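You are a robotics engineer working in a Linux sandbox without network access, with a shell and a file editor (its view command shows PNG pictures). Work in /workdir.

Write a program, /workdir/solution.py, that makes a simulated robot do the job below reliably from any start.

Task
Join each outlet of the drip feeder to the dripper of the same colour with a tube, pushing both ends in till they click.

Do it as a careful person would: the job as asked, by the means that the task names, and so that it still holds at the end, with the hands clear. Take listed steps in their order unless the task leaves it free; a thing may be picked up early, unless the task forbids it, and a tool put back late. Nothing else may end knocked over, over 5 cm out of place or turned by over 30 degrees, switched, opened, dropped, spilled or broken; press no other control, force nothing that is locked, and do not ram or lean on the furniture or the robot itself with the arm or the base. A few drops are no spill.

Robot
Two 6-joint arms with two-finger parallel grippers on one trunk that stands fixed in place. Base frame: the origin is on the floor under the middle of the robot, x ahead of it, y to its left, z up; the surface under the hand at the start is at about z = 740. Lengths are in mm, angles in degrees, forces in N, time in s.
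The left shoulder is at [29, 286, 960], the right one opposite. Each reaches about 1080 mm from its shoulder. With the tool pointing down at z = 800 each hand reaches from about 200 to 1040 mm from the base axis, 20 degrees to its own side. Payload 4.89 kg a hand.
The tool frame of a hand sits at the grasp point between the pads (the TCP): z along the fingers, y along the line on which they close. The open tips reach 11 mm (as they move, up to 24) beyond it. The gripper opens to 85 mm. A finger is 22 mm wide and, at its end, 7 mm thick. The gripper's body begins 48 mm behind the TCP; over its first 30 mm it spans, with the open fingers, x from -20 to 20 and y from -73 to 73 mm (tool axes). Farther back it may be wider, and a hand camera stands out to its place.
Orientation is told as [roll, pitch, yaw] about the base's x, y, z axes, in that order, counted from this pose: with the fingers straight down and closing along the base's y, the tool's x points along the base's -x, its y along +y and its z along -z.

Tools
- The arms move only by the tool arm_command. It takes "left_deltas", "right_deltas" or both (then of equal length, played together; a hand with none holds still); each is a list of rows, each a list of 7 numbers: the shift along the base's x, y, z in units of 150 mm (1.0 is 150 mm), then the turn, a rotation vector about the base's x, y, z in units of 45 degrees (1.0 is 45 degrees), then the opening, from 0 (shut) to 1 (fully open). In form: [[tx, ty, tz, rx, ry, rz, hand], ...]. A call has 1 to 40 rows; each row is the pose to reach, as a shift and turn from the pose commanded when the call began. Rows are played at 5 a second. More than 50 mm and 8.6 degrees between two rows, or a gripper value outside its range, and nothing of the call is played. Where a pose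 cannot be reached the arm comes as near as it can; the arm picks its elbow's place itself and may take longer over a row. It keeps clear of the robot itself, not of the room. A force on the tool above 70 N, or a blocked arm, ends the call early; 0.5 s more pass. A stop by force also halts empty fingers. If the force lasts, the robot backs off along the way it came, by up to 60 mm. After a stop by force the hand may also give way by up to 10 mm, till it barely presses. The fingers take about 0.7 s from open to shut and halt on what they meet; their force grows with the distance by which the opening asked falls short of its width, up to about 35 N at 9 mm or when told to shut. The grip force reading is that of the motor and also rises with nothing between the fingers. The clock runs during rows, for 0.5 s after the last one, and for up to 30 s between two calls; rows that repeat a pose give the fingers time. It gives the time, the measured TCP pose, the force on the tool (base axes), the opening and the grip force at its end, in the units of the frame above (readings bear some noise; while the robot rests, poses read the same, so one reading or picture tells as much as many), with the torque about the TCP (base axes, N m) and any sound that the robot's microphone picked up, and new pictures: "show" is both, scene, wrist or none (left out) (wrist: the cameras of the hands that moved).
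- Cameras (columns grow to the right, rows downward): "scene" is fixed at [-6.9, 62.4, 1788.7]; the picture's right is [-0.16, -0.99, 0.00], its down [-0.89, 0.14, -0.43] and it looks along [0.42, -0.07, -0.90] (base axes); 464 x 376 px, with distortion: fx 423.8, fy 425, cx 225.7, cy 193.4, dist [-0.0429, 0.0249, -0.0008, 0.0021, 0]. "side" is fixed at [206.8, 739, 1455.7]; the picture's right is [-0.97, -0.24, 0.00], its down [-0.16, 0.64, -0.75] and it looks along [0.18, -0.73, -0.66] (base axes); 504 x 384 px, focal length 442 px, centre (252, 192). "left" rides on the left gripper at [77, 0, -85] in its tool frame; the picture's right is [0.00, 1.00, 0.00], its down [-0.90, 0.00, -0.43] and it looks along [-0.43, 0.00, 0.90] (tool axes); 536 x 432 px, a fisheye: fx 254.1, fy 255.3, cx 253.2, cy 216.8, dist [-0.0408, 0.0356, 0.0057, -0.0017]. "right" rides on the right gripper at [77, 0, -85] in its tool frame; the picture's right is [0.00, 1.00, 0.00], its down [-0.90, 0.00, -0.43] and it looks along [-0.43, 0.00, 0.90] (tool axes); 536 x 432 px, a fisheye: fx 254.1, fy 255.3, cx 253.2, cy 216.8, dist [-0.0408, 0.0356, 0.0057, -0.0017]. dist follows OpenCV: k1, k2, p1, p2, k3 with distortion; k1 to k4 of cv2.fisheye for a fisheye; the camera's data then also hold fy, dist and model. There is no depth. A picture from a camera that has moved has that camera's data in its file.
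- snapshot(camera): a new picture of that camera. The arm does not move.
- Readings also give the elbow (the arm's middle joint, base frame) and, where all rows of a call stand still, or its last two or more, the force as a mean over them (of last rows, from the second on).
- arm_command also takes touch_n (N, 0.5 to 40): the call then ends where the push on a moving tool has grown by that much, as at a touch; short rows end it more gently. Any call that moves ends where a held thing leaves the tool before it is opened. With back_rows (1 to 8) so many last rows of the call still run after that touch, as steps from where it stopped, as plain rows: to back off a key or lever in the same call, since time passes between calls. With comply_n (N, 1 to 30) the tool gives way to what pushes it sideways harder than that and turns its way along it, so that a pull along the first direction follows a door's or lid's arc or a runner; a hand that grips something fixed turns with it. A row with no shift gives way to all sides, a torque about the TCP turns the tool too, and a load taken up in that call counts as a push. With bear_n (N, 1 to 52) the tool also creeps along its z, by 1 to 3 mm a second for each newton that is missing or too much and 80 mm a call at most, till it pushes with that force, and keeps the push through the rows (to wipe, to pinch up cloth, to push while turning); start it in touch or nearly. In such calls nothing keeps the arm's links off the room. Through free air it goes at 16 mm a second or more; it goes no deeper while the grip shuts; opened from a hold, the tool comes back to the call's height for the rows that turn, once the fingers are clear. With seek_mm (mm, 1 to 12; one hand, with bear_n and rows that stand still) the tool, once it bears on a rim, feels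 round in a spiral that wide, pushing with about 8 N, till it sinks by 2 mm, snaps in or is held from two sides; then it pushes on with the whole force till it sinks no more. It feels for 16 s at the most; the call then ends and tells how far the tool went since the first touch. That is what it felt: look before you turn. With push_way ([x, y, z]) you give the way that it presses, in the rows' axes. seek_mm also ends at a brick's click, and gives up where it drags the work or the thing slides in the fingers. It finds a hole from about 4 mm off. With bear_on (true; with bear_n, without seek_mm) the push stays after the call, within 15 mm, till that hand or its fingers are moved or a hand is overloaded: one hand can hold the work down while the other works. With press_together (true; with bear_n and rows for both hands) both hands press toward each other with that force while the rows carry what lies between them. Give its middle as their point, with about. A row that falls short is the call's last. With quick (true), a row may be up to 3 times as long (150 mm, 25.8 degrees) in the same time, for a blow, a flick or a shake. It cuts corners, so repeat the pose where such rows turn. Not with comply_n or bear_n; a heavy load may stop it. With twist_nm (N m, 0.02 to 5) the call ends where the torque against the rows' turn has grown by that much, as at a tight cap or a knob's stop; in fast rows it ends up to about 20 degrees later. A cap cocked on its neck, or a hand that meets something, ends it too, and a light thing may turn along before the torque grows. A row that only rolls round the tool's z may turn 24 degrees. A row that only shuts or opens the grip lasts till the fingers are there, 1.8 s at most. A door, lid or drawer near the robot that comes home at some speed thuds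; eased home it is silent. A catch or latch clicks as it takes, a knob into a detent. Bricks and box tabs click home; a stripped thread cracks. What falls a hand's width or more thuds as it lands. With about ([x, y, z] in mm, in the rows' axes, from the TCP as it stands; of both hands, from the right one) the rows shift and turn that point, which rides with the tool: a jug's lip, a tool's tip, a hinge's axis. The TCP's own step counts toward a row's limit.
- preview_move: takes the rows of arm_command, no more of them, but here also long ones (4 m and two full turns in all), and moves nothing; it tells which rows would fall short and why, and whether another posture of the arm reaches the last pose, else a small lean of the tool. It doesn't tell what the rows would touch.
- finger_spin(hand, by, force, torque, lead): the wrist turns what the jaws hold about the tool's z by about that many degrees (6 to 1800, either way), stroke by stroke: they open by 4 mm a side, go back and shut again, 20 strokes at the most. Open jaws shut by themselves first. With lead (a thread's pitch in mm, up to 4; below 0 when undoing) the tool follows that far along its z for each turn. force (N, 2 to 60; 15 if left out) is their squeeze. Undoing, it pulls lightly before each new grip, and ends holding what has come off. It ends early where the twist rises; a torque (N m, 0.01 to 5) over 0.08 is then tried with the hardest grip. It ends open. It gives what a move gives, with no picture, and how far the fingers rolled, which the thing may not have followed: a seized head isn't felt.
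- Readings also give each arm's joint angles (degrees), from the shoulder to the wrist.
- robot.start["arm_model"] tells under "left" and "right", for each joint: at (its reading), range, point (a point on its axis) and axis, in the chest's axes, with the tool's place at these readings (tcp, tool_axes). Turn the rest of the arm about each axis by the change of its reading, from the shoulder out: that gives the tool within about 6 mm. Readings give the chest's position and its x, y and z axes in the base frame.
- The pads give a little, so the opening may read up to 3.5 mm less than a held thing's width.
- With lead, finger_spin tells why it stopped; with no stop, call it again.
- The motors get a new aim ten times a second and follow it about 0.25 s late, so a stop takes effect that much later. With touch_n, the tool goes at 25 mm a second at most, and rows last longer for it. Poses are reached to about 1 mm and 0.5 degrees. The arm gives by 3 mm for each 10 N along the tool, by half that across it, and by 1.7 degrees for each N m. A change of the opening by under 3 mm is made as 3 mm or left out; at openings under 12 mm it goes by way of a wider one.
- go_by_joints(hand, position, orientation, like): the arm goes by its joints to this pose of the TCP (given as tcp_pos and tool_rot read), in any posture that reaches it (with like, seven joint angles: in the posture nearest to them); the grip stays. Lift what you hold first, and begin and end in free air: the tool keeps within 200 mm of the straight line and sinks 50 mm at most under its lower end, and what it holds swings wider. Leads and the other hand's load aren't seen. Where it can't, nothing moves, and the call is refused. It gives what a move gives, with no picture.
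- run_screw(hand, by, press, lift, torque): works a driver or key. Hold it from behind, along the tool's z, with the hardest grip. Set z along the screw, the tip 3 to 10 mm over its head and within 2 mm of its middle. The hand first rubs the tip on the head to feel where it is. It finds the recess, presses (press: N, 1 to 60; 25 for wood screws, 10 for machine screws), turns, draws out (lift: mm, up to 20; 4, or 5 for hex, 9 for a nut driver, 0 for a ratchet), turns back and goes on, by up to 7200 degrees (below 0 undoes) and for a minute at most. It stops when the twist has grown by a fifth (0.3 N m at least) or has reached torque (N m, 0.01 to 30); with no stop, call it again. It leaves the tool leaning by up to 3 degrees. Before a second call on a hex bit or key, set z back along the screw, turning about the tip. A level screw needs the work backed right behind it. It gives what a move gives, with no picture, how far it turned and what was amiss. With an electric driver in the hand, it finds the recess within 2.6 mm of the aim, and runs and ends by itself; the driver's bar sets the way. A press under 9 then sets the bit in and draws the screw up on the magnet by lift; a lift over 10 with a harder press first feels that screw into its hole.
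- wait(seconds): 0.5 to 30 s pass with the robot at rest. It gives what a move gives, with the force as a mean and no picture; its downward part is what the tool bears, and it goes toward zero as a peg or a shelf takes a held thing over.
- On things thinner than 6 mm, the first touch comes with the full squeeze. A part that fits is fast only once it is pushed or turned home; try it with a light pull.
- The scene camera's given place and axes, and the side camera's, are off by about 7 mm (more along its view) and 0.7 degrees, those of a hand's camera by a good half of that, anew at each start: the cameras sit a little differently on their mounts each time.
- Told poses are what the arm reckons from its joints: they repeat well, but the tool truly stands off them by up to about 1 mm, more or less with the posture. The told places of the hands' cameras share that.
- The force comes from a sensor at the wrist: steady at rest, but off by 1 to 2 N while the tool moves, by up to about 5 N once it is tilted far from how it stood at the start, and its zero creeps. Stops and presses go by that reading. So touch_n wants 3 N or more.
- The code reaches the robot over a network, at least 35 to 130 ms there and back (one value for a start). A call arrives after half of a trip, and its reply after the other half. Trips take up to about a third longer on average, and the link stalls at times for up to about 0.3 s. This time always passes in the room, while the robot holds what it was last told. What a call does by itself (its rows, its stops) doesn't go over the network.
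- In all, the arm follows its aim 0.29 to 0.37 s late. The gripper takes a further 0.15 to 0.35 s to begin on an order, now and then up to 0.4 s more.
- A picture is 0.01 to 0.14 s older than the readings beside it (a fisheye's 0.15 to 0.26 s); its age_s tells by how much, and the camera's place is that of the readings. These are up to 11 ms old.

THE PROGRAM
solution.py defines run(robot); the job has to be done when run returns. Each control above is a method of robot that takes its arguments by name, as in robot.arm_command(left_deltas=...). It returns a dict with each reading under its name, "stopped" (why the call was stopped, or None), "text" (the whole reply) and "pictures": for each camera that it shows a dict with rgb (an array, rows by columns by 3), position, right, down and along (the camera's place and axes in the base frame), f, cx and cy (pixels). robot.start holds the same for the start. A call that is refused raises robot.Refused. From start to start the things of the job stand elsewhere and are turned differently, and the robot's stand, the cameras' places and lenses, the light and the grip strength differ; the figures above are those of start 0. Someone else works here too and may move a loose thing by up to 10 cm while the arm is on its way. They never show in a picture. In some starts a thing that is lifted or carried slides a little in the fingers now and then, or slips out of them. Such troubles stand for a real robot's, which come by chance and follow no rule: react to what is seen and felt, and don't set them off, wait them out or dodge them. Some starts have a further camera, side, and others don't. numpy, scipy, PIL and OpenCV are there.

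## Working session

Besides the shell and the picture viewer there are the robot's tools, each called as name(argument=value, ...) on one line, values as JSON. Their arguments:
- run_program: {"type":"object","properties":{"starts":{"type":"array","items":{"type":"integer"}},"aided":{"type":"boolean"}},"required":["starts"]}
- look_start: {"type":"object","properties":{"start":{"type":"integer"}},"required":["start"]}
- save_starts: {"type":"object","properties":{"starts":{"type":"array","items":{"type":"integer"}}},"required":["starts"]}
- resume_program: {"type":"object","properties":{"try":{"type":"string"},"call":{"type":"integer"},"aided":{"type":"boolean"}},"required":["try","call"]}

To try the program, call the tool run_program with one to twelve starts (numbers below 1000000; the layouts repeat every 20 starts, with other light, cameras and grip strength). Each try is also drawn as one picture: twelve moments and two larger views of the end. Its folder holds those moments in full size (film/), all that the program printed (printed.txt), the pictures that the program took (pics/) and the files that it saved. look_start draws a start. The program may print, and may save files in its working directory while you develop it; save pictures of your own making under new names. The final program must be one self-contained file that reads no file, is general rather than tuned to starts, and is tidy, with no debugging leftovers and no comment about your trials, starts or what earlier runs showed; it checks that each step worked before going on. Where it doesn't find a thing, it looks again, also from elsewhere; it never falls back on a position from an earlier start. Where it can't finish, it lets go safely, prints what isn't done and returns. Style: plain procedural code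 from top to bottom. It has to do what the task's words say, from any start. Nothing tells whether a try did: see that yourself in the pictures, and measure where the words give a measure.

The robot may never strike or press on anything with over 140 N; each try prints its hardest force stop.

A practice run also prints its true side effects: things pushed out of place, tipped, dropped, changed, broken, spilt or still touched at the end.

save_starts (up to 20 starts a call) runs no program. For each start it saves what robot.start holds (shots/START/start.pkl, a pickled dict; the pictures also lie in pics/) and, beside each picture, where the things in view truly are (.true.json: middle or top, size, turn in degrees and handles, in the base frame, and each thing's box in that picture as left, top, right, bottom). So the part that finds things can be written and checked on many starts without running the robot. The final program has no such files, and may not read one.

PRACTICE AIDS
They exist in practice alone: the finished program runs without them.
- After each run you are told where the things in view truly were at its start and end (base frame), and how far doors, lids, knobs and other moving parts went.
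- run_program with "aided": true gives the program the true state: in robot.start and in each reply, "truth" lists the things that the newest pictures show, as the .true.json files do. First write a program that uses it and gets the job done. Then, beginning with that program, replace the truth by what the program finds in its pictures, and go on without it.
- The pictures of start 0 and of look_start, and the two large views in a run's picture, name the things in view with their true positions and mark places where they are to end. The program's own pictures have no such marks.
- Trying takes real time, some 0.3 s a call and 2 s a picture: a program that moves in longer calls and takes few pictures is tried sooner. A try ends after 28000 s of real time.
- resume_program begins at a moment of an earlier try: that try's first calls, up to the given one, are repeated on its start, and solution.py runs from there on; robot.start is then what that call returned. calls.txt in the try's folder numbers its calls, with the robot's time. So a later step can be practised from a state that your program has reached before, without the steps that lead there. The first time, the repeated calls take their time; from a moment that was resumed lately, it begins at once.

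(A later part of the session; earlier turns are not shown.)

```bash
cd /workdir && cat src/b_fixtures.py src/c_tubes.py
```

```text
# ---------------------------------------------------------------- seeing the feeder and the drippers

def white_gains(view, points):
    """Gains that turn the commonest light colour at these points, the mat's, into a grey of value 1."""
    colours = sample(view, cv2.blur(view.lens["rgb"], (3, 3)), points)[in_sight(view, points)] + 1.0
    colours = colours[colours.sum(1) > 0.6 * np.median(colours.sum(1))]
    colours = colours[::len(colours) // 800 + 1]
    tints = np.log(colours[:, ::2] / colours[:, 1:2])
    alike = distance(tints[:, None], tints) < 0.025
    return 1 / np.median(colours[alike[alike.sum(1).argmax()]], 0)


def greens(view):
    """How green each pixel is, and how far that green leans to blue (plugs 0.65, feeder 0.4)."""
    red, green, _ = cv2.split(view.rgb)
    soft_red, soft_green, soft_blue = cv2.split(cv2.GaussianBlur(view.rgb, (0, 0), 1.2))
    return (green - red) / (green + red + 0.05), (soft_blue - soft_red) / np.maximum(soft_green - soft_red, 0.01)


def outlines(mask):
    return cv2.findContours(mask, cv2.RETR_EXTERNAL, cv2.CHAIN_APPROX_NONE)[0]


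def find_feeder(views, table):
    """The feeder's rough frame: its footprint is where both its foot and its top look green."""
    floor = grid(np.arange(200, 1000, 2.0), np.arange(-600, 600, 2.0), [table])[:, :, 0]
    footprint = np.zeros(floor.shape[:2], np.uint8)
    for view in views:
        amount, blueness = greens(view)
        mask = ((amount > 0.05) & (blueness > -0.1) & (blueness < 0.62) & (view.rgb[..., 1] > 0.1)).astype(np.uint8)
        mask = cv2.morphologyEx(mask, cv2.MORPH_OPEN, np.ones((3, 3), np.uint8))
        for outline in outlines(mask):
            if cv2.contourArea(outline) > 800:
                cv2.fillConvexPoly(mask, cv2.convexHull(outline), 2)
        footprint |= (sample(view, mask, floor) == 2) & (sample(view, mask, floor + FEEDER_SIZE[2] * Z) == 2)
    if not footprint.any():
        return None
    columns, rows = max(outlines(footprint), key=cv2.contourArea)[:, 0].T
    middle, size, angle = cv2.minAreaRect(floor[rows, columns, :2].astype(np.float32))
    if size[0] > size[1]:
        size, angle = size[::-1], angle + 90
    if np.abs(size - FEEDER_SIZE[:2]).max() > 50:
        return None
    yaw = (angle + 90) % 180 - 90
    return np.r_[np.r_[middle, table] - heading(yaw) * FEEDER_SIZE[0] / 2, yaw]


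def patch(middle, across, along, reach, step):
    ticks = np.arange(-reach, reach + step / 2, step)
    return middle + grid(ticks, ticks) @ np.array([across, along])


def circle_votes(image, radii, step):
    """For each pixel, how well the edges around it follow circles of these radii."""
    gx, gy = (cv2.Sobel(image, cv2.CV_32F, *order) / (8 * step) for order in ((1, 0), (0, 1)))
    xx, yy, xy = (gx * gx).sum(-1), (gy * gy).sum(-1), (gx * gy).sum(-1)
    strength = (xx + yy + 1e-3) ** 0.6
    half = int(max(radii) / step) + 4
    y, x = np.mgrid[-half:half + 1, -half:half + 1] * step
    angle = np.arctan2(y, x)
    rings = [np.exp(-0.5 * ((np.hypot(x, y) - radius) / max(step, 0.45)) ** 2) for radius in radii]
    weight = sum(ring / ring.sum() for ring in rings)
    return (cv2.filter2D((xx - yy) / strength, -1, weight * np.cos(2 * angle))
            + cv2.filter2D(2 * xy / strength, -1, weight * np.sin(2 * angle)))


def find_socket(view, guess, across, along, radii, reach):
    """The middle of a socket near a guess in the plane of its face, and how clearly it shows."""
    step, rim = 0.4, int((max(radii) + 2) / 0.4)
    points = patch(guess, across, along, reach + rim * step, step)
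    votes = circle_votes(sample(view, view.rgb, points), radii, step)[rim:-rim, rim:-rim]
    top = votes.max()
    peak = np.argwhere(votes == top)[0]
    near = distance(grid(*map(np.arange, votes.shape)), peak) < 4
    weight = np.maximum(votes - 0.8 * top, 1e-9) * near
    return np.average(points[rim:-rim, rim:-rim].reshape(-1, 3), 0, weight.ravel()), top


def peaks(score, points):
    """The eight best places of a map that lie apart, each with its score."""
    found = []
    for _ in range(8):
        best = np.unravel_index(score.argmax(), score.shape)
        found.append((points[best], score[best]))
        score = score * (distance(points, points[best]) >= 22)
    return found


def find_drippers(view, frame, side, filled):
    """The three drippers on one side of the feeder, from the inner one outward; a filled one shows by its plug."""
    points = to_base(frame, grid(np.arange(-120, 200.0), side * np.arange(130, 560.0), [DRIPPER_HEIGHT])[:, :, 0])
    image = sample(view, view.rgb, points)
    radius = np.hypot(*np.mgrid[-9:10, -9:10])
    ring = ((radius > 5.2) & (radius < 9.2)).astype(np.float32)
    colour = cv2.filter2D(image, -1, ring / ring.sum())
    spread = np.sqrt(np.abs(cv2.filter2D(image ** 2, -1, ring / ring.sum()) - colour ** 2).sum(-1))
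    empty = circle_votes(image, DRIPPER_RADII, 1.0) * np.minimum(colour.max(-1), 1) / (spread + 0.15)
    green = cv2.GaussianBlur(sample(view, plug_share(view), points + 15 * Z), (0, 0), 4)
    found = [peaks(score * in_sight(view, points), points) for score in (empty, green)]
    rows = [(sa * sb * sc, [a, b, c]) for (a, sa), (b, sb), (c, sc) in product(*(found[full] for full in filled))
            if distance(a + c, 2 * b) < 12 and 70 < distance(a, b) < 90
            and distance(a, frame[:3]) < distance(c, frame[:3])]
    return np.array(max(rows, key=lambda row: row[0])[1]) if rows else None


def find_wall(view, frame):
    """The y of the table's right edge, where its wood ends at the wall."""
    points = frame[:3] + grid(np.arange(-60, 160, 5.0), np.arange(-480, -760, -2.0), [0])[:, :, 0]
    red, _, blue = np.median(sample(view, view.rgb, points), 0).T
    warmth = (red - blue) / (red + blue + 0.05)
    return points[0, (warmth[:-8] - warmth[8:]).argmax() + 1, 1]


def socket_colour(view, middle, across, along):
    """The colour of the ring round a socket's hole, with its brightness taken out."""
    angles = np.linspace(0, 2 * np.pi, 24, endpoint=False)[:, None]
    points = middle + 7.5 * (np.cos(angles) * across + np.sin(angles) * along)
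    colour = np.median(sample(view, view.rgb, points[None])[0], 0)
    return colour / colour.sum()


def find_outlet_row(view, frame):
    """The six outlets in the plane of the feeder's face, for a frame that is only roughly known."""
    points = to_base(frame, grid([0], np.arange(-170, 171.0), np.arange(-10, 95.0))[0])
    votes = circle_votes(sample(view, view.rgb, points), OUTLET_RADII, 1.0)
    votes = cv2.GaussianBlur(cv2.dilate(np.sqrt(np.maximum(votes, 0)), np.ones((9, 11))), (0, 0), 2)
    total = sum(votes[k * 40 + 35:k * 40 + 106] for k in range(6))
    row, column = np.unravel_index(total.argmax(), total.shape)
    return points[row + 35 + 40 * np.arange(6), column]


def sightings_of(view, frame, sockets, reach):
    """(view, number, pixel) for each socket seen well; 0 to 5 are outlets, the others drippers."""
    found = []
    for number, guess in sockets.items():
        across, along, radii = (heading(frame[3] + 90), Z, OUTLET_RADII) if number < 6 else (X, Y, DRIPPER_RADII)
        facing = abs(unit(guess - view.place) @ np.cross(across, along))
        if facing > 0.45 and distance(guess, view.place) < 520 * facing and in_sight(view, guess):
            middle, clarity = find_socket(view, guess, across, along, radii, reach)
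            if clarity > 0.05 and distance(middle, guess) < reach - 0.5:
                found.append((view, number, project(view, middle)))
    return found


def socket_places(frame, drippers):
    return dict(enumerate(np.vstack([to_base(frame, OUTLETS), drippers])))


def adjust_survey(views, sightings, frame, drippers, known_offsets):
    """Fit the feeder's frame, the drippers and, unless known, the cameras' mounting offsets to the sightings."""
    def unpack(x):
        offsets = known_offsets or dict(zip(HANDS, x[:12].reshape(2, 6)))
        for view in views:
            mounted(view, offsets[view.hand])
        return offsets, x[12:16], x[16:].reshape(6, 3)

    def errors(x):
        _, new_frame, new_drippers = unpack(x)
        places = socket_places(new_frame, new_drippers)
        misses = [project(view, places[number]) - pixel for view, number, pixel in sightings]
        heights = new_drippers[:, 2] - new_frame[2] - DRIPPER_HEIGHT
        return np.r_[np.ravel(misses), x[:12] * np.tile([0.1] * 3 + [1.0] * 3, 2), heights, (x - first)[12:] / 200]

    first = np.r_[np.zeros(12), frame, drippers.ravel()]
    fit = least_squares(errors, first, loss="soft_l1", f_scale=0.7, max_nfev=30)
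    return *unpack(fit.x), np.median(np.abs(errors(fit.x)[:2 * len(sightings)]))


# ---------------------------------------------------------------- seeing plugs and tubes
# A plug is (x, y, z, yaw, pitch): the middle of its shoulder and the way its barb points.

def plug_point(plug, along):
    return plug[:3] + along * heading(*plug[3:])


def plug_share(view):
    """How much of each pixel a plug fills, from 0 to about 1."""
    amount, blueness = greens(view)
    tint = np.clip(2.2 - np.abs(blueness - 0.68) / 0.1, 0, 1)
    return np.clip(2 * amount / (1 + np.abs(amount)) / 0.48, 0, 1.2) * tint * (view.rgb[..., 1] > 0.2)


def held_share(view):
    """The same for a plug between the fingers, which mirrors its surroundings and so looks paler."""
    red, green, blue = cv2.split(cv2.GaussianBlur(view.rgb, (0, 0), 0.6))
    return np.clip(np.minimum((green - red) / (green + red + 0.05) / 0.18, (green - blue) / (green + blue + 0.05) / 0.05), 0, 1)


def silhouette(eye, ways, plug, blur):
    """How much a plug's grip and collar cover of these rays from an eye."""
    axis, to_plug = heading(*plug[3:]), plug[:3] - eye
    cosine, normal = ways @ axis, np.cross(ways, axis)
    sine = np.linalg.norm(normal, axis=1) + 1e-6
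    aside = np.abs(normal @ to_plug) / sine
    along = (cosine * (ways @ to_plug) - axis @ to_plug) / sine
    depth = -np.inf
    for radius, back in ((GRIP_RADIUS, GRIP), (COLLAR_RADIUS, GRIP + COLLAR)):
        bulge = np.sqrt(np.maximum(radius ** 2 - aside ** 2, 0)) * np.abs(cosine)
        depth = np.maximum(depth, np.minimum(radius - aside, bulge + np.minimum(-along, along + back * sine)))
    return 0.5 + 0.5 * np.tanh(depth / blur)


def fit_plug(views, guess, leeway, share_of=plug_share):
    """Fit a plug to its green outline in these views; gives the plug and how much of it matches."""
    seen = []
    for view in views:
        middle = plug_point(guess, -14)
        pixel_size = distance(middle, view.place) / view.lens["f"]
        ticks = np.arange(-int(26 / pixel_size), int(26 / pixel_size) + 1)
        pixels = (grid(ticks, ticks).reshape(-1, 2) + project(view, middle)).round().astype(int)
        pixels = pixels[np.all((pixels >= 0) & (pixels < view.rgb.shape[1::-1]), 1)]
        pixels = pixels[silhouette(view.place, rays(view, pixels), guess, 4.0) > 0.02]
        share = share_of(view)[pixels[:, 1], pixels[:, 0]]
        if (share > 0.5).sum() < 10:
            return guess, 0.0
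        share = np.clip((share / np.median(share[share > 0.5]) - 0.15) / 0.7, 0, 1)
        lit = (view.rgb[pixels[:, 1], pixels[:, 0], 1] > 0.3) | (share > 0.5)
        seen.append((view.place, rays(view, pixels), share, np.where(lit, 1, 0.3), pixel_size))

    def errors(plug, softness):
        misses = [(silhouette(eye, ways, plug, softness * size) - share) * weight for eye, ways, share, weight, size in seen]
        return np.concatenate(misses + [(plug - guess) / leeway])

    plug = guess
    for softness in (3.0, 0.8):
        plug = least_squares(errors, plug, args=(softness,), x_scale=[1, 1, 1, 4, 4], max_nfev=15).x
    matches = []
    for eye, ways, share, _, size in seen:
        cover = silhouette(eye, ways, plug, 0.8 * size)
        matches.append(np.minimum(cover, share).sum() / np.maximum(cover, share).sum())
    return plug, min(matches)


def nearest_view(views, point):
    return min(views, key=lambda view: distance(view.place, point) + 1000 * ~in_sight(view, point))


def turned_round(plug):
    return np.r_[plug_point(plug, -GRIP - 2), plug[3] + 180, -plug[4]]


def fit_either_way(views, guess):
    """Fit a plug that lies on the mat, turned round if its collar shows at the other end."""
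    view = nearest_view(views, plug_point(guess, -GRIP / 2))
    straight, turned = (fit_plug([view], plug, [6, 6, 0.02, 15, 0.02]) for plug in (guess, turned_round(guess)))
    return turned if turned[1] > straight[1] + 0.01 else straight


def loose_share(view, known):
    """Plug green in a view, with the known plugs blotted out."""
    share = plug_share(view)
    for plug in known:
        ends = project(view, [plug_point(plug, 0), plug_point(plug, -GRIP - COLLAR)]).astype(int).tolist()
        cv2.line(share, *ends, 0, int(21 * view.lens["f"] / distance(plug[:3], view.place)) + 1)
    return share


def dark_lines(light):
    """How much darker than its surroundings each pixel of a thin line is, from 0 to 1."""
    around = cv2.morphologyEx(light, cv2.MORPH_CLOSE, np.ones((11, 11), np.uint8))
    return (around - light) / (around + 0.05)


def mat_maps(views, points, seated):
    """Plug green and tube black at a grid of points, each taken from the nearest view that shows it."""
    green, black = np.zeros((2, *points.shape[:2]), np.float32)
    nearest = np.full(points.shape[:2], np.inf)
    for view in views:
        reach = np.where(in_sight(view, points), distance(points, view.place), np.inf)
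        better = reach < nearest
        nearest[better] = reach[better]
        green[better] = sample(view, loose_share(view, seated), points)[better]
        black[better] = dark_lines(sample(view, view.rgb.max(-1), points))[better]
    return np.minimum(green, 1), black


def spot_plugs(green, black, points):
    """The plugs in maps of the mat, found by laying a plug's shape on them at every yaw."""
    spacing = distance(points[0, 0], points[0, 1])
    half, yaws = int(44 / spacing), np.arange(-180, 180, 7.5)
    ticks = np.arange(-half, half + 1) * spacing
    along, aside = np.moveaxis([grid(ticks, ticks).reshape(-1, 2) @ turn(Z, yaw)[:2, :2] for yaw in yaws], -1, 0)
    outside = np.minimum(np.maximum(np.abs(aside) - GRIP_RADIUS, np.abs(along) - GRIP / 2),
                         np.maximum(np.abs(aside) - COLLAR_RADIUS, np.abs(along + GRIP / 2) - COLLAR))
    body = np.clip(0.5 - outside / spacing, 0, 1)
    shapes = (body - 0.6 * (1 - body) * (outside < 5)) / body.sum(1, keepdims=True)
    tails = (np.abs(aside) < 3) * np.sign(-along) * (np.abs(np.abs(along) - 35) < 8)
    likely = cv2.blur(green, (5, 5)) > 0.5
    near_green, near_black = (sliding_window_view(np.pad(image, half), (len(ticks),) * 2)[likely].reshape(-1, len(ticks) ** 2)
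                              for image in (green, black))
    scores = near_green @ shapes.T + 0.3 * near_black @ (tails / np.abs(tails).sum(1, keepdims=True)).T
    places, plugs = points[likely], []
    while scores.max(initial=0) > 0.36:
        place, which = np.unravel_index(scores.argmax(), scores.shape)
        plugs.append(np.r_[places[place] + GRIP / 2 * heading(yaws[which]), yaws[which], 0])
        offset = (places - plug_point(plugs[-1], -14)) @ turn(Z, yaws[which])
        scores[(np.abs(offset[:, 0]) < 21) & (np.abs(offset[:, 1]) < 11)] = 0
    return plugs


def spot_in_space(views, points, known):
    """A plug that need not lie flat: it is where every view shows green, with a dark line from its tail.

    Gives it with how well it matches, first as it seems to point and then turned round.
    """
    shares = [np.minimum(loose_share(view, known), 1) for view in views]
    shown = [in_sight(view, points) & (distance(points, view.place) < 480) for view in views]
    score = sum(sample(view, cv2.erode(share, None), points) * seen for view, share, seen in zip(views, shares, shown))
    score /= sum(shown) + 1
    best = np.unravel_index(score.argmax(), score.shape)
    note("  space %.2f" % score.max())
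    if score[best] < 0.3:
        return []
    middle = points[(distance(points, points[best]) < 20) & (score > 0.7 * score[best])].mean(0)
    clear = [(view, share) for view, share, seen in zip(views, shares, shown)
             if seen[best] and sample(view, share, points)[best] > 0.3]
    angles = grid(np.arange(-180, 180, 7.5), np.arange(-75, 76, 7.5)).reshape(-1, 2)
    lines = middle + np.array([heading(*pair) for pair in angles])[:, None] * np.arange(9, -48, -3)[:, None]
    votes = sum(sample(view, share, lines[:, :8]).mean(1) + sample(view, dark_lines(view.rgb.max(-1)), lines[:, 10:]).mean(1)
                for view, share in clear)
    guess = np.r_[middle + (GRIP / 2 + 1) * heading(*angles[votes.argmax()]), angles[votes.argmax()]]
    return [fit_plug([view for view, _ in clear], plug, [6, 6, 6, 5, 5]) for plug in (guess, turned_round(guess))]


STRIDE, TUBE_STRIDES = 6.0, (66, 80)


def tube_paths(black, points, plug, kept=150):
    """The likeliest paths of the tube from a plug's tail and their scores, one stride longer each time.

    With only a few paths kept, they go straight on where two tubes cross.
    """
    spacing, bends = distance(points[0, 0], points[0, 1]), np.radians(np.arange(-24, 25, 6))
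    paths, totals = np.r_[plug_point(plug, -GRIP - COLLAR)[:2], np.radians(plug[3] + 180)][None, None], np.zeros(1)
    for count in range(1, TUBE_STRIDES[1]):
        yaws = (paths[:, -1, 2:] + bends).ravel()
        places = np.repeat(paths[:, -1, :2], len(bends), 0) + STRIDE * np.c_[np.cos(yaws), np.sin(yaws)]
        cells = ((places - points[0, 0, :2]) / spacing)[None, :, ::-1].astype(np.float32)
        darkness = np.minimum(cv2.remap(black, cells, None, cv2.INTER_LINEAR)[0] / 0.6, 1)
        totals = (totals[:, None] - 3 * bends ** 2).ravel() + darkness
        order = np.argsort(-totals)
        kinds = np.c_[places // 3, np.degrees(yaws) % 360 // 12][order] @ [1e6, 1e3, 1]
        keep = order[np.sort(np.unique(kinds, return_index=True)[1])[:kept]]
        paths, totals = np.hstack([paths[keep // len(bends)], np.c_[places, yaws][keep, None]]), totals[keep]
        yield paths, totals / count


def trace(black, points, plug, strides):
    """The way that a tube takes from a plug's tail, as rows of x, y and direction in radians."""
    return next(islice(tube_paths(black, points, plug, 8), strides, None))[0][0]


def follow_tube(black, points, plug, others):
    """For each other plug, how well a whole tube leads there from this one."""
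    fits = np.zeros(len(others))
    tails = [plug_point(other, -GRIP - COLLAR)[:2] for other in others]
    for paths, scores in islice(tube_paths(black, points, plug), TUBE_STRIDES[0], None):
        for k, other in enumerate(others):
            arrived = (distance(paths[:, -1, :2], tails[k]) < 7) & (np.cos(paths[:, -1, 2] - np.radians(other[3])) > 0.7)
            fits[k] = max(fits[k], (arrived * scores).max())
    return fits
```

```bash
cd /workdir && cat src/d_motion.py src/e_survey.py
```

```text
# ---------------------------------------------------------------- the arms and the room they need

JOINTS = [0, 1, 3, 4, 5, 6]
WIDE, OPEN, SHUT = 0.36, 0.25, 0.0


def arm_at(job, hand, angles):
    """The tool's place and axes, and a point and the axis of each joint, at these joint angles."""
    model = job.model[hand]
    spin, shift, points, axes = np.eye(3), job.chest, [], []
    for joint, angle in zip(JOINTS, angles):
        point, axis = np.array(model["point"][joint]), unit(np.array(model["axis"][joint]))
        points.append(spin @ point + shift)
        axes.append(spin @ axis)
        spin = spin @ turn(axis, angle - model["at"][joint])
        shift = points[-1] - spin @ point
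    return spin @ model["tcp"] + shift, spin @ np.transpose(model["tool_axes"]), np.array(points), np.array(axes)


def joints_for(job, hand, pose, angles):
    """The joint angles near these that reach a pose, or None where it is out of reach."""
    goal = tool_axes(pose)
    limits = np.array(job.model[hand]["range"])[JOINTS]
    for _ in range(25):
        place, spin, points, axes = arm_at(job, hand, angles)
        error = np.r_[(pose[:3] - place) / 300, cv2.Rodrigues(goal @ spin.T)[0].ravel()]
        if np.linalg.norm(error) < 3e-3:
            within = np.all((angles > limits[:, 0] + 2) & (angles < limits[:, 1] - 2))
            folded = 158 - 0.4 * max(0, 88 - angles[4])  # past this the wrist meets the upper arm
            behind = points[2, 0] < -60 and SIDE[hand] * points[2, 1] < 248  # the elbow would meet the trunk
            return angles if within and 14 < angles[2] < folded and not behind else None
        slopes = np.vstack([np.cross(axes, place - points).T / 300, axes.T])
        change = slopes.T @ np.linalg.solve(slopes @ slopes.T + 1e-4 * np.eye(6), error)
        angles = angles + np.degrees(change * min(1, 0.3 / np.abs(change).max()))
    return None


def balls_along(corners, radius, count):
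    """Balls (x, y, z, radius) strung along a line through these corners."""
    line = np.vstack([np.linspace(a, b, count) for a, b in zip(corners, corners[1:])])
    return np.c_[line, np.full(len(line), radius)]


def hand_balls():
    """The hand, opened for a plug, in tool axes."""
    edge = np.array([[11, 17.5, 24], [11, 17.5, 12], [11, 23, 6], [11, 23, -13], [15, 42, -20], [19, 65, -70], [19, 40, -92]])
    parts = [balls_along(edge * [x, y, 1], 0, 5) for x in (-1, 0, 1) for y in (-1, 1)]
    parts += [balls_along([[-11, -17, 24], [-11, 17, 24], [11, 17, 24], [11, -17, 24], [-11, -17, 24]], 0, 5),
              balls_along([[0, 0, -30], [0, 0, -80]], 19, 5),
              balls_along([[0, 0, -118], [0, 0, -242]], 42, 6),
              balls_along([[30, 0, -105], [80, 0, -98]], 22, 3),
              balls_along([[-40, -10, -112], [-40, -10, -92], [-40, 10, -92], [-40, 10, -112]], 16, 2)]
    return np.vstack(parts)


HAND_BALLS = hand_balls()
BULK = HAND_BALLS[:, 3] > 0


def link_balls(job, hand, angles):
    points = arm_at(job, hand, angles)[2]
    return np.vstack([balls_along([points[2], points[2] + 1.2 * (points[1] - points[0])], 62, 3),
                      balls_along([points[2], points[3]], 48, 9),
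                      balls_along([points[3] + 20 * unit(points[3] - points[4]), points[4], points[5]], 46, 4)])


def balls_at(pose):
    return np.c_[HAND_BALLS[:, :3] @ tool_axes(pose).T + pose[:3], HAND_BALLS[:, 3]]


def gap_to_boxes(balls, boxes):
    """The least gap between balls and boxes, each given as (frame, low corner, high corner)."""
    gap = np.inf
    for frame, low, high in boxes:
        points = to_frame(frame, balls[:, :3])
        beyond = np.maximum(low - points, points - high)
        gap = min(gap, (np.linalg.norm(np.maximum(beyond, 0), axis=1) + np.minimum(beyond.max(1), 0) - balls[:, 3]).min())
    return gap


def planter_frame(job, hand):
    inner, middle, outer = job.drippers[:3] if hand == "left" else job.drippers[3:]
    across = (outer - inner) * SIDE[hand]
    return np.r_[middle[:2], job.feeder[2], np.degrees(np.arctan2(-across[0], across[1]))]


def fixture_boxes(job):
    """The feeder with its cap, and each planter with its plants and drippers."""
    boxes = [(job.feeder, [0, -125, 0], [100, 125, 120]), (job.feeder, [38, -107, 0], [82, -63, 136])]
    for hand in HANDS:
        frame = planter_frame(job, hand)
        boxes += [(frame, [-27, -124, 0], [77, 124, 56]), (frame, [24, -105, 0], [68, 105, 76]),
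                  (frame, [-11, -91, 0], [11, 91, 66])]
    return boxes


def in_reach(job, hand, stops):
    """Whether the robot, too, finds that the arm gets through these poses."""
    poses = steps(job.pose[hand], stops, 30)
    rows = [row_to(job, hand, part[-1]) for part in np.array_split(np.array(poses), min(len(poses), 40))]
    return "short" not in job.robot.preview_move(**{hand + "_deltas": rows})["text"]


def room_for(job, hand, stops, boxes=()):
    """How much room the arm has to spare on a way through these poses; below 0 it must not go."""
    angles, other = job.joints[hand], OTHER[hand]
    others = np.vstack([link_balls(job, other, job.joints[other]), balls_at(job.pose[other])[BULK]])
    fixtures = fixture_boxes(job) + list(boxes)
    bounds = [(job.room, [-330, -2000, -500], [2000, 2000, 0]), (np.zeros(4), [-2000, -2000, 0], [2000, job.wall, 2000])]
    room = np.inf
    for pose in steps(job.pose[hand], stops, 60, 12):
        angles = joints_for(job, hand, pose, angles)
        if angles is None:
            return -100.0
        tool, links = balls_at(pose), link_balls(job, hand, angles)
        bulk = np.vstack([links, tool[BULK]])
        between = distance(bulk[:, None, :3], others[:, :3]) - bulk[:, 3:] - others[:, 3]
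        room = min(room, gap_to_boxes(tool, fixtures), gap_to_boxes(bulk, bounds),
                   gap_to_boxes(links, fixtures) - 10, between.min() - 20)
    return room if room < -1 or in_reach(job, hand, stops) else -100.0


# ---------------------------------------------------------------- moving

FAST = 45  # the stride of a move through free air


def take_in(job, reply):
    job.reply = reply
    job.clicked |= any(sound in str(reply.get("heard")) for sound in ("snap", "click"))
    job.popped |= "pop" in str(reply.get("heard"))
    if reply.get("heard") and DEV.job: note("  heard", reply["heard"])
    for hand in HANDS:
        spin = Rotation.from_euler("xyz", reply[hand + "_tool_rot"], degrees=True)
        yaw, roll, pitch = spin.as_euler("ZXY", degrees=True)
        before = job.pose[hand][3] if hand in job.pose else 0.0
        job.pose[hand] = np.r_[reply[hand + "_tcp_pos"], before + wrapped(yaw - before), -pitch, roll]
        job.joints[hand] = np.array(reply[hand + "_joint angles"])[JOINTS]
    return reply


def steps(start, stops, stride, swing=7.0):
    poses = []
    for stop in stops:
        count = max(distance(start[:3], stop[:3]) / stride, distance(start[3:], stop[3:]) / swing)
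        poses += list(np.linspace(start, stop, int(count) + 2)[1:])
        start = stop
    return poses


def row_to(job, hand, pose):
    spin = np.degrees(rotation_vector(tool_axes(pose) @ tool_axes(job.pose[hand]).T))
    return [float(value) for value in (*(pose[:3] - job.aim[hand]) / 150, *spin / 45, job.grip[hand])]


def move(job, ways, stride=FAST):
    """Take each hand through its list of poses; raise RuntimeError where one does not get there.

    Once anything has gone wrong, all but the fast moves through free air stop at a touch or a taut tube.
    """
    poses = {hand: steps(job.pose[hand], stops, stride) for hand, stops in ways.items()}
    count = max(map(len, poses.values()))
    guard = {"touch_n": 10 if job.carrier else 35} if job.wary and stride < FAST else {}
    for part in np.array_split(np.arange(count), -(-count // 24)):
        goals = {hand: [way[min(k, len(way) - 1)] for k in part] for hand, way in poses.items()}
        rows = {hand + "_deltas": [row_to(job, hand, goal) for goal in goals[hand]] for hand in ways}
        reply = take_in(job, job.robot.arm_command(**rows, **guard))
        job.aim.update({hand: job.pose[hand][:3] for hand in ways})
        if reply["stopped"]:
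            job.located = False
            raise RuntimeError(f"a move was stopped: {reply['stopped']}")
        misses = np.array([job.pose[hand] - goals[hand][-1] for hand in ways])
        if np.abs(misses[:, :3]).max() > 15 or np.abs(misses[:, 3:]).max() > 5:
            note("short", [l for l in reply["text"].split("\n") if "short" in l])
            raise RuntimeError("an arm fell short of its goal")


def press_to(job, hand, place, stride=4.0, touch_n=None):
    """Shift the place that a hand aims at, whether or not it is free to follow; tells if it was stopped."""
    shift = place - job.aim[hand]
    shifts = np.linspace(0, shift / 150, int(np.linalg.norm(shift) / stride) + 2)[1:]
    rows = {hand + "_deltas": [[*row, 0, 0, 0, job.grip[hand]] for row in shifts.tolist()]}
    reply = take_in(job, job.robot.arm_command(**rows, **({"touch_n": touch_n} if touch_n else {})))
    job.aim[hand] = job.pose[hand][:3] if reply["stopped"] else place
    if reply["stopped"] and not touch_n:
        raise RuntimeError(f"a push was stopped: {reply['stopped']}")
    return bool(reply["stopped"])


def force_on(job, hand):
    return np.array(job.reply[hand + "_force"])


def set_grip(job, hand, opening):
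    """Ease off any push, then open or shut the fingers."""
    if distance(job.aim[hand], job.pose[hand][:3]) > 2.5:
        press_to(job, hand, job.pose[hand][:3])
    job.grip[hand] = opening
    move(job, {hand: [job.pose[hand]]})


def look(job, hand):
    """A picture from a hand's camera, taken once the arm has come to rest."""
    take_in(job, job.robot.wait(seconds=0.5))
    return make_view(job.robot.snapshot(camera=hand)["pictures"][hand], hand, job.offsets[hand], job.gains[hand])


def in_frame(frame, pose):
    """A pose given in a frame, as a pose in the base frame."""
    return np.r_[to_base(frame, pose[:3]), frame[3] + pose[3], pose[4:]]


def new_job(robot):
    """All that the program knows. Sockets 0 to 5 are the outlets, 6 to 11 the drippers."""
    start = robot.start
    job = SimpleNamespace(robot=robot, model=start["arm_model"], chest=np.array(start["chest position"]),
                          pose={}, joints={}, grip=dict.fromkeys(HANDS, OPEN), clicked=False, popped=False,
                          offsets={hand: np.zeros(6) for hand in HANDS}, room=None, outlet_for=None, located=False,
                          filled=set(), mat=SimpleNamespace(tubes=[]), carrier=None, dragged=False, wary=False, failures=0)
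    take_in(job, start)
    job.aim = {hand: job.pose[hand][:3] for hand in HANDS}
    table = grid(np.arange(300, 700, 8.0), np.arange(-400, 400, 8.0), [TABLE])[:, :, 0]
    job.gains = {hand: white_gains(make_view(start["pictures"][hand], hand, np.zeros(6), 1), table) for hand in HANDS}
    return job


# ---------------------------------------------------------------- the survey

CAMERA, GAZE = np.array([77.0, 0, -85]), np.array([-0.3, 0, 0.954])


def viewing(target, angles, reach):
    """The pose from which the hand's camera sees a target clear of the fingers."""
    return pose_with(CAMERA + reach * GAZE, target, angles)


def rest_pose(job, hand):
    return in_frame(job.room, np.array([-70, SIDE[hand] * 235, 250, 0, 0, 0.0]))


def risen(job, pose):
    """A pose taken up, and more upright, to a height at which the hand passes over everything."""
    return np.r_[pose[:2], max(pose[2], job.room[2] + 200), pose[3], np.clip(pose[4], -30, 30), pose[5]]


def go_rest(job, *hands):
    """Take hands to rest; one that has reached over to the other's half goes first."""
    for over in (True, False):
        ways = {hand: [risen(job, job.pose[hand]), rest_pose(job, hand)] for hand in hands
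                if distance(job.pose[hand], rest_pose(job, hand)) > 5
                and over == (SIDE[hand] * to_frame(job.room, job.pose[hand][:3])[1] < -130)}
        if ways:
            move(job, ways)


def survey_poses(job, hand):
    """Views from many sides, which show the sockets and tell how the camera sits on the hand."""
    s = SIDE[hand]
    shots = [([30, s * 285, 80], [0, 0, 0], 230), ([0, s * 90, 41], [-s * 40, 25, 0], 240),
             ([0, s * 10, 41], [0, 30, 0], 210), ([0, s * 130, 50], [s * 40, 25, 0], 240),
             ([30, s * 260, 80], [80, 5, 0], 210), ([30, s * 260, 80], [15 + s * 15, -45, 0], 230)]
    return [in_frame(job.feeder, viewing(*shot)) for shot in shots]


def spot_feeder(job):
    """Find the feeder roughly from high over the table: at first from where the hands are, else from elsewhere."""
    for x, y in ((None, None), (480, 170), (600, 140), (380, 200))[job.room is not None:]:
        if x is not None:
            move(job, {hand: [np.array([x, SIDE[hand] * y - 70, TABLE + 380, 0, 0, 0])] for hand in HANDS})
        frame = find_feeder([look(job, hand) for hand in HANDS], TABLE)
        if frame is not None:
            return frame
    raise RuntimeError("the feeder was not found")


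def spot_drippers(job, hand):
    """Find the three drippers on a hand's side from above; gives them and the view."""
    for shift in ([0, 0, 0], [-40, -SIDE[hand] * 40, 40], [40, -SIDE[hand] * 30, 80]):
        move(job, {hand: [shifted(survey_poses(job, hand)[0], shift)]})
        view = look(job, hand)
        drippers = find_drippers(view, job.feeder, SIDE[hand], [socket in job.filled for socket in DRIPPERS[hand]])
        if drippers is not None:
            return drippers, view
    raise RuntimeError(f"the {hand} drippers were not found")


def match_colours(job, fronts, tops):
    """For each dripper, the outlet of the same colour."""
    across, places = heading(job.feeder[3] + 90), to_base(job.feeder, OUTLETS)
    outlets = np.mean([[socket_colour(view, place, across, Z) for place in places] for view in fronts], 0)
    drippers = np.array([socket_colour(tops[HANDS[k // 3]], place, X, Y) for k, place in enumerate(job.drippers)])
    return linear_sum_assignment(distance(drippers[:, None], outlets) ** 2)[1]


def survey(job):
    """Find the feeder and the drippers; the first time also the wall, the cameras' offsets and the colours."""
    first_time = job.outlet_for is None
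    job.feeder = spot_feeder(job)
    if first_time:
        job.room = job.feeder
    go_rest(job, *HANDS)
    rough, views, sightings, fronts, tops = {}, [], [], [], {}
    for hand in HANDS:
        rough[hand], tops[hand] = spot_drippers(job, hand)
    job.drippers = np.vstack([rough[hand] for hand in HANDS])
    if first_time:
        job.wall = find_wall(tops["right"], job.feeder)
    for hand in HANDS:
        views.append(tops[hand])
        sightings += sightings_of(tops[hand], job.feeder, dict(zip(DRIPPERS[hand], rough[hand])), 5)
        for number, pose in enumerate(survey_poses(job, hand)[1:]):
            if room_for(job, hand, [pose]) > 0:
                move(job, {hand: [pose]})
                views.append(look(job, hand))
                if number == 1:
                    fronts.append(views[-1])
                    row = find_outlet_row(views[-1], job.feeder)
                    sightings += sightings_of(views[-1], job.feeder, dict(enumerate(row)), 11)
        go_rest(job, hand)
    for reach in (12, 4, None):
        sightings = [one for one in sightings if one[1] < 6 or one[1] not in job.filled]
        fit = adjust_survey(views, sightings, job.feeder, job.drippers, None if first_time else job.offsets)
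        offsets, job.feeder, job.drippers, miss = fit
        note("survey", len(sightings), "miss %.2f" % miss, job.feeder, offsets)
        if reach:
            places = socket_places(job.feeder, job.drippers)
            sightings = [one for view in views for one in sightings_of(view, job.feeder, places, reach)]
    if len(sightings) < 30 - 2 * len(job.filled) or miss > 0.8 + 0.1 * len(job.filled) or not fronts:
        raise RuntimeError("the pictures of the sockets do not agree")
    if first_time:
        job.room, job.offsets, job.outlet_for = job.feeder, offsets, match_colours(job, fronts, tops)
    job.located = True
    note("drippers", to_frame(job.feeder, job.drippers).round(1).tolist(), job.outlet_for, "wall", job.wall - job.feeder[1])
```

```bash
cd /workdir && sed -n 1,330p src/f_job.py
```

```text
# ---------------------------------------------------------------- which plugs belong together

def seated_plugs(job):
    places = socket_places(job.feeder, job.drippers)
    ways = {socket: (job.feeder[3], 0) if socket < 6 else (0, -90) for socket in job.filled}
    return [np.r_[places[socket] - 2 * heading(*way), way] for socket, way in ways.items()]


def recheck_sockets(job):
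    """After a pop, count a socket as empty again if no plug shows in it."""
    move(job, {hand: [rest_pose(job, hand) + [-40, -SIDE[hand] * 70, 0, 0, 12, 0]] for hand in HANDS})
    views = [look(job, hand) for hand in HANDS]
    for socket, plug in zip(list(job.filled), seated_plugs(job)):
        body = np.array([[plug_point(plug, -back) for back in range(4, 21, 2)]])
        shown = [sample(view, plug_share(view), body).mean() for view in views if in_sight(view, body).all()]
        note("  seated", socket, np.array(shown) * 10)
        if max(shown, default=1) < 0.1:
            job.filled.remove(socket)
    job.popped = False


def gap_to_fixtures(job, plug, along):
    return gap_to_boxes(np.r_[plug_point(plug, along), 0][None], fixture_boxes(job))


def lies_free(job, plug):
    return bool(plug[2] < job.room[2] + 15 and gap_to_fixtures(job, plug, 0) > 25)


def same_plug(a, b):
    return distance(a[:3], b[:3]) < 8 and abs(wrapped(a[3] - b[3])) < 25


def sort_plugs(job, views):
    """What lies on the mat: unused tubes, as pairs of plugs, and plugs left over."""
    points = job.room[:3] + grid(np.arange(-300, 140, 1.5), np.arange(-540, 540, 1.5), [GRIP_RADIUS])[:, :, 0]
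    green, black = mat_maps(views, points, seated_plugs(job))
    plugs, clarity = [], [1.0]
    for guess in spot_plugs(green, black, points):
        plug, match = fit_either_way(views, guess)
        if gap_to_fixtures(job, plug, -GRIP / 2) > 0 and all(
                distance(plug_point(plug, -GRIP / 2), plug_point(other, -GRIP / 2)) > 10 for other in plugs):
            plugs.append(plug)
            clarity.append(match + 0.06)
    fits = np.reshape([follow_tube(black, points, plug, plugs) for plug in plugs], (len(plugs), len(plugs)))
    for a, b in job.mat.tubes:
        fits += 0.8 * np.outer([same_plug(a, plug) for plug in plugs], [same_plug(b, plug) for plug in plugs])
    both = (fits + fits.T) / 2 - 9 * np.eye(len(plugs))
    tubes, left = [], set(range(len(plugs)))
    while len(left) > 1 and len(tubes) < (12 - len(job.filled)) // 2 and both.max() > 0.3:
        a, b = np.unravel_index(both.argmax(), both.shape)
        tubes.append((plugs[a], plugs[b]))
        clarity.append(both.max())
        both[[a, b]] = both[:, [a, b]] = -9
        left -= {a, b}
    singles = [plugs[k] for k in left]
    if len(singles) > 1 or any(gap_to_fixtures(job, plug, -GRIP / 2) < 40 for plug in singles):
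        clarity.append(0.5)
    sure = min(clarity) - abs(12 - len(job.filled) - len(plugs))
    mat = SimpleNamespace(views=views, points=points, black=black, plugs=plugs, tubes=tubes, singles=singles, sure=sure)
    show_map(job, green, mat)
    return mat


def find_stray(job):
    """Search the space over the mat for a plug that belongs to no unused tube; it may hang or lie on something."""
    space = grid(np.arange(-260, 110, 4.0), np.arange(-500, 500, 4.0), np.arange(6, 110, 4.0))
    paired = [plug for tube in job.mat.tubes for plug in tube]
    fits = spot_in_space(job.mat.views, to_base(job.room, space.reshape(len(space), -1, 3)), seated_plugs(job) + paired)
    if fits:
        scores = [match + bonus + (gap_to_fixtures(job, plug, -60) > 0) for (plug, match), bonus in zip(fits, (0.02, 0))]
        job.mat.singles = [fits[np.argmax(scores)][0]]
        job.mat.plugs = paired + job.mat.singles
        note("stray", local(job, job.mat.singles[0]), np.array(scores) * 10)


def look_over(job):
    """Find what lies on the mat, looking from elsewhere too if a plug is missing or a tube is unclear."""
    go_rest(job, *HANDS)
    mats = []
    for x, y, tilt in ((0, 0, 0), (-40, -70, 12), (70, -60, -18), (0, 70, 5)):
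        if mats:
            move(job, {hand: [rest_pose(job, hand) + [x, SIDE[hand] * y, 0, 0, tilt, 0]] for hand in HANDS})
        mats.append(sort_plugs(job, [look(job, hand) for hand in HANDS]))
        note("over", len(mats[-1].tubes), "tubes sure %.2f" % mats[-1].sure, [local(job, plug) for plug in mats[-1].singles])
        if mats[-1].sure > 0.75:
            break
    scene(job)
    job.mat = max(mats, key=lambda mat: mat.sure)
    if job.mat.sure <= 0.75 and len(job.filled) % 2:
        job.mat.views, job.wary = [view for mat in mats for view in mat.views], True
        find_stray(job)
    go_rest(job, *HANDS)


# ---------------------------------------------------------------- picking up a plug

ON_TUBE, ON_PLUG, ON_MORE = 1.2, 10.5, 15  # the least openings of fingers that have shut on these
FINGER_HEEL, FINGER_END, FINGER_TOE = np.array([[11.0, 0, 24], [0, 0, 24], [-11, 0, 24]])


def shoulder_in_hand(lean):
    """Where a plug's shoulder sits in the tool when it is taken off the mat with this lean."""
    return FINGER_HEEL + heading(180, lean) * (GRIP * np.cos(np.radians(lean)) + 3.3) + heading(180, lean - 90) * 5.7


def plug_box(plug, back, radius):
    if abs(plug[4]) > 60:
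        return np.r_[plug[:3], 0], [-radius, -radius, 0], [radius, radius, back]
    return plug[:4], [-back, -radius, -radius], [0, radius, radius]


def plug_boxes(job, but=None):
    """Boxes round the plugs; a loose one may be brushed."""
    return ([plug_box(plug, 45, GRIP_RADIUS) for plug in seated_plugs(job)]
            + [plug_box(plug, GRIP, 2.5) for plug in job.mat.plugs if plug is not but])


def grasp_pose(job, plug, lean, roll, yaw):
    pose = pose_with(shoulder_in_hand(lean), plug[:3], [yaw + wrapped(plug[3] - yaw), lean + plug[4], roll])
    return shifted(pose, Z * max(0, job.room[2] + 0.8 - balls_at(pose)[~BULK, 2].min()))


def way_down(job, hand, pose):
    """Down in front of a grasp and in toward the feeder, which sweeps hanging tubes aside."""
    sweep = np.clip(to_frame(job.room, pose[:3])[0] + 200, 0, 60)
    outside = shifted(pose, -sweep * heading(job.room[3]))
    return [risen(job, job.pose[hand]), shifted(outside, 190 * Z), shifted(outside, 85 * Z),
            shifted(outside, 22 * Z), shifted(pose, 22 * Z), pose]


def hands_for(job, place):
    """Both hands, the nearer one first."""
    return HANDS if to_frame(job.room, place[:3])[1] > -50 else HANDS[::-1]


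def make_way(job, hand, place):
    """Have this hand at rest, and the other one aside if the work is on its half of the mat."""
    other = OTHER[hand]
    aside = (SIDE[hand] * to_frame(job.room, place)[1] < -70) * np.array([70, SIDE[other] * 170, 130])
    poses = {hand: rest_pose(job, hand), other: shifted(rest_pose(job, other), aside)}
    if any(distance(job.pose[one], poses[one]) > 5 for one in HANDS):
        move(job, {one: [poses[one]] for one in HANDS})


def plan_grasp(job, hand, plug, leans):
    """The first lean, roll and yaw with which there is room to take a plug off the mat."""
    if to_frame(job.room, plug_point(plug, -GRIP / 2))[0] < MAT_EDGE:
        return None
    make_way(job, hand, plug[:3])
    boxes = plug_boxes(job, plug)
    for roll, lean in product((0, 5, -5, 10, -10, 16, -16), leans):
        if gap_to_boxes(balls_at(grasp_pose(job, plug, lean, roll, 0)), fixture_boxes(job) + boxes) > 2.5:
            for yaw in sorted(wrapped(plug[3]) + np.array([-360, 0, 360]), key=abs)[:2]:
                if room_for(job, hand, way_down(job, hand, grasp_pose(job, plug, lean, roll, yaw)), boxes) > 2:
                    return lean, roll, yaw
    return None


def find_again(job, plug, view):
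    """Place a plug in space from a near view and the view in which it was spotted."""
    middle = plug_point(plug, -GRIP / 2)
    first = nearest_view(job.mat.views, middle)
    shifts = np.arange(0, 120, 3)[:, None] * unit(first.place - middle)
    body = [plug_point(plug, -back) for back in range(3, 20, 4)]
    shares = sample(view, plug_share(view), shifts[:, None] + body).mean(1)
    plug = plug + np.r_[shifts[(shares > 0.6 * shares.max()).argmax()], 0, 0]
    for _ in range(2):
        plug, match = fit_plug([first, view], plug, [6, 6, 6, 15, 15])
    note("  fit", local(job, plug), "match %.2f" % match)
    if match < 0.45:
        raise RuntimeError("a plug was no longer where it had been seen")
    return plug


def holds(job, hand, least):
    return least < job.reply[hand + "_width"] < ON_MORE


def close_on(job, hand, least):
    """Shut the fingers on a plug or a tube, and note how both hands stand, so that it can be brought back."""
    set_grip(job, hand, SHUT)
    note("  grip", job.reply[hand + "_width"], force_on(job, hand))
    if not holds(job, hand, least):
        raise RuntimeError("the fingers did not get hold of what they reached for")
    job.carrier, job.least, job.trail, job.parked = hand, least, [shifted(job.pose[hand], 3 * Z)], job.pose[OTHER[hand]]


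def pick(job, hand, plug, stance):
    """Take a plug by its grip and lift it; job.held is the plug in tool axes."""
    note("pick", local(job, plug), hand, *stance)
    job.mat.plugs = [other for other in job.mat.plugs if other is not plug]
    job.grip[hand] = OPEN
    move(job, {hand: way_down(job, hand, grasp_pose(job, plug, *stance))[:3]})
    far = look(job, hand)
    guess = find_again(job, plug, far)
    move(job, {hand: way_down(job, hand, grasp_pose(job, guess, *stance))[3:5]}, 20)
    views = [far, look(job, hand)]
    plug, match = fit_plug(views, guess, [6, 6, 6, 15, 15])
    note("  near", local(job, plug), "match %.2f" % match)
    if match < 0.7:
        views = views[1:]
        plug, match = fit_plug(views, plug, [6, 6, 0.3, 15, 1])
        note("  near only", local(job, plug), "match %.2f" % match)
    if match < 0.55 or fit_plug(views, turned_round(plug), [6, 6, 1, 15, 1])[1] > match + 0.02:
        raise RuntimeError("a plug did not lie between the fingers as it had been seen")
    # These views tell a plug's height only roughly and pitch it a little too far down.
    lying, ray = job.room[2] + GRIP_RADIUS, plug[:3] - views[-1].place
    height = (plug[2] + lying) / 2 if guess[2] < lying + 8 else guess[2]
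    plug, match = fit_plug(views, plug + np.r_[(height - plug[2]) * ray / ray[2], 0, 2], [6, 6, 0.02, 15, 0.02])
    note("  near flat", local(job, plug), "match %.2f" % match)
    pose = grasp_pose(job, plug, *stance)
    move(job, {hand: [shifted(pose, 16 * Z), pose]}, 9)
    note("  down", job.pose[hand] - pose, force_on(job, hand))
    if distance(job.pose[hand][:3], pose[:3]) > 4:
        raise RuntimeError("something was in the way of the fingers")
    close_on(job, hand, ON_PLUG)
    shoulder = (plug[:3] - job.pose[hand][:3]) @ tool_axes(job.pose[hand])
    job.held = np.r_[shoulder * [1, 0, 1], 180, job.pose[hand][4] - plug[4]]
    note("  held", job.held, "y %.1f" % shoulder[1])
    carry(job, [shifted(pose, 25 * Z)])


def carry(job, stops):
    job.trail += steps(job.pose[job.carrier], stops, 30)
    move(job, {job.carrier: stops}, 30)
    if not holds(job, job.carrier, job.least):
        raise RuntimeError("a plug or tube slipped out of the fingers")


def see_held(job, view):
    """Follow the held plug where it has slid in the fingers; gives how far it shows to their left."""
    pose = job.pose[job.carrier]
    in_tool = turn(Z, 180) @ turn(Y, -job.held[4])
    axes, shoulder = tool_axes(pose) @ in_tool, pose[:3] + tool_axes(pose) @ job.held[:3]
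    own = SimpleNamespace(lens=view.lens, rgb=view.rgb, place=(view.place - shoulder) @ axes, axes=view.axes @ axes)
    upright = pose[4] < job.held[4] - 45
    plug, match = fit_plug([own], np.zeros(5), [0.02, 3, 3, 0.05, 3], held_share if upright else plug_share)
    note("  in hand", plug, "tip %.1f match %.2f" % (plug_point(plug, BARB)[2], match))
    if match < 0.55 or abs(plug[4]) > 17:
        raise RuntimeError("a plug sat badly in the fingers")
    plug -= upright * np.array([0, 0, 1.2, 0, 3.5])
    if abs(plug_point(plug, BARB)[2]) > 3.5:
        job.held = job.held + np.r_[plug[2] * in_tool[:, 2], 0, plug[4]]
    return -plug[1]


def holding(job, place, yaw, pitch, along=BARB):
    """The pose that brings the held plug's tip, or another point along it, to a place."""
    return pose_with(plug_point(job.held, along), place, [yaw, job.held[4] + pitch, 0])


def backed_off(pose):
    return shifted(pose, -35 * tool_axes(pose)[:, 2])


def let_go(job, hand):
    job.carrier = None
    set_grip(job, hand, OPEN)
    move(job, {hand: [backed_off(job.pose[hand])]}, 20)


def drag(job, frames, least, boxes):
    """Take a tube or a plug at the first of these frames and lay it down at the last; tells if there was room to."""
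    middle = (frames[0] + frames[-1]) / 2
    yaws = sorted(wrapped(middle[3] + np.array([0, 180])), key=abs)
    for hand, tilt, yaw in product(hands_for(job, middle), (0, -15, -28, 15, 30), yaws):
        rise = FINGER_HEEL[0] * abs(np.sin(np.radians(tilt))) * Z
        start, *stops = (pose_with(FINGER_END, frame[:3] + rise, [frame[3] + yaw - middle[3], tilt, 0]) for frame in frames)
        if gap_to_boxes(balls_at(start), fixture_boxes(job) + boxes) > 6:
            make_way(job, hand, min(start, *stops, key=lambda pose: SIDE[hand] * pose[1])[:3])
            if room_for(job, hand, way_down(job, hand, start) + stops + [risen(job, stops[-1])], boxes) > -0.5:
                break
    else:
        return False
    note("drag", hand, to_frame(job.room, start[:3]), to_frame(job.room, stops[-1][:3]), "yaw %.0f to %.0f" % (start[3], stops[-1][3]), "tilt", tilt)
    job.grip[hand] = WIDE
    move(job, {hand: way_down(job, hand, start)[:-1]})
    move(job, {hand: [start]}, 9)
    close_on(job, hand, least)
    carry(job, stops)
    let_go(job, hand)
    return True


def drag_plug(job, plug, stations):
    """Bring a plug through these frames, given in the feeder's, by its grip or just behind it; tells if there was room to."""
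    for back, least in ((GRIP / 2, ON_PLUG), (GRIP, ON_PLUG), (2 * GRIP, ON_TUBE))[:2 + lies_free(job, plug)]:
        spot = np.r_[plug_point(plug, -back), plug[3]]
        spot[2] = max(spot[2] - GRIP_RADIUS, job.room[2])
        frames = [spot, spot + [0, 0, 25, 0]]
        for station in stations:
            station = in_frame(job.feeder, np.array(station, float))
            frames.append(np.r_[to_base(station, -back * X), frames[-1][3] + wrapped(station[3] - frames[-1][3])])
        if to_frame(job.room, spot[:3])[0] > TABLE_EDGE and drag(job, frames, least, plug_boxes(job, plug)):
            return True
    return False


def lay_out(job, plug, number, side):
    """Carry the free end of an outlet's tube round in front of the others, and lay it down pointing to one side.

    One that lies off the mat is only drawn onto it. Tells if there was room to.
    """
    x, y, _ = to_frame(job.feeder, plug[:3])
    usual = 180 - 70 * np.sign(y - OUTLETS[number][1])
    first, last = usual + wrapped(plug[3] - job.feeder[3] - usual), 180 - 80 * side
    if x < MAT_EDGE:
        return drag_plug(job, plug, [(-170, y, lift, first) for lift in (45, 2)])
    far = np.clip(OUTLETS[number][1] + 340 * side, -400, 400)
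    return drag_plug(job, plug, [(np.clip(x, -200, -180), y, 80, first), (-200, (y + far) / 2, 190, (first + last) / 2),
                                 (-135, far - 35 * side, 170, last), (-92, far, 60, last), (-92, far, 2, last)])


def lies_clear(job, spot):
    """Whether a tube lies low along a frame's x, as the views agree, with no other tube beside it."""
    points = to_base(spot, grid(np.arange(-12, 13, 1.5), np.arange(-30, 31, 1.5), [3])[:, :, 0])
    views = sorted(job.mat.views, key=lambda view: distance(view.place, spot[:3]))
    darks = [dark_lines(sample(view, view.rgb.max(-1), points)) for view in views[:4] if in_sight(view, spot[:3])]
    along = [dark[:, 14:27].max(1).mean() for dark in darks]
    return min(along, default=0) > 0.35 and np.delete(darks[0], np.s_[13:28], 1)[:, 6:-6].max() < 0.35


def clear_spots(job, tail):
    """Frames where the tube from a seated plug's tail lies clear, each with the length up to there; the last first."""
    mat, view = job.mat, nearest_view(job.mat.views, tail)
    shown = view.place + (tail - view.place) * (job.room[2] + GRIP_RADIUS - view.place[2]) / (tail - view.place)[2]
    plug = np.r_[shown + (GRIP + COLLAR) * heading(job.feeder[3]), job.feeder[3], 0]
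    path = trace(mat_maps([view], mat.points, [])[1], mat.points, plug, 52)
    unused = np.reshape([trace(mat.black, mat.points, end, 36) for tube in mat.tubes for end in tube], (-1, 3))
```

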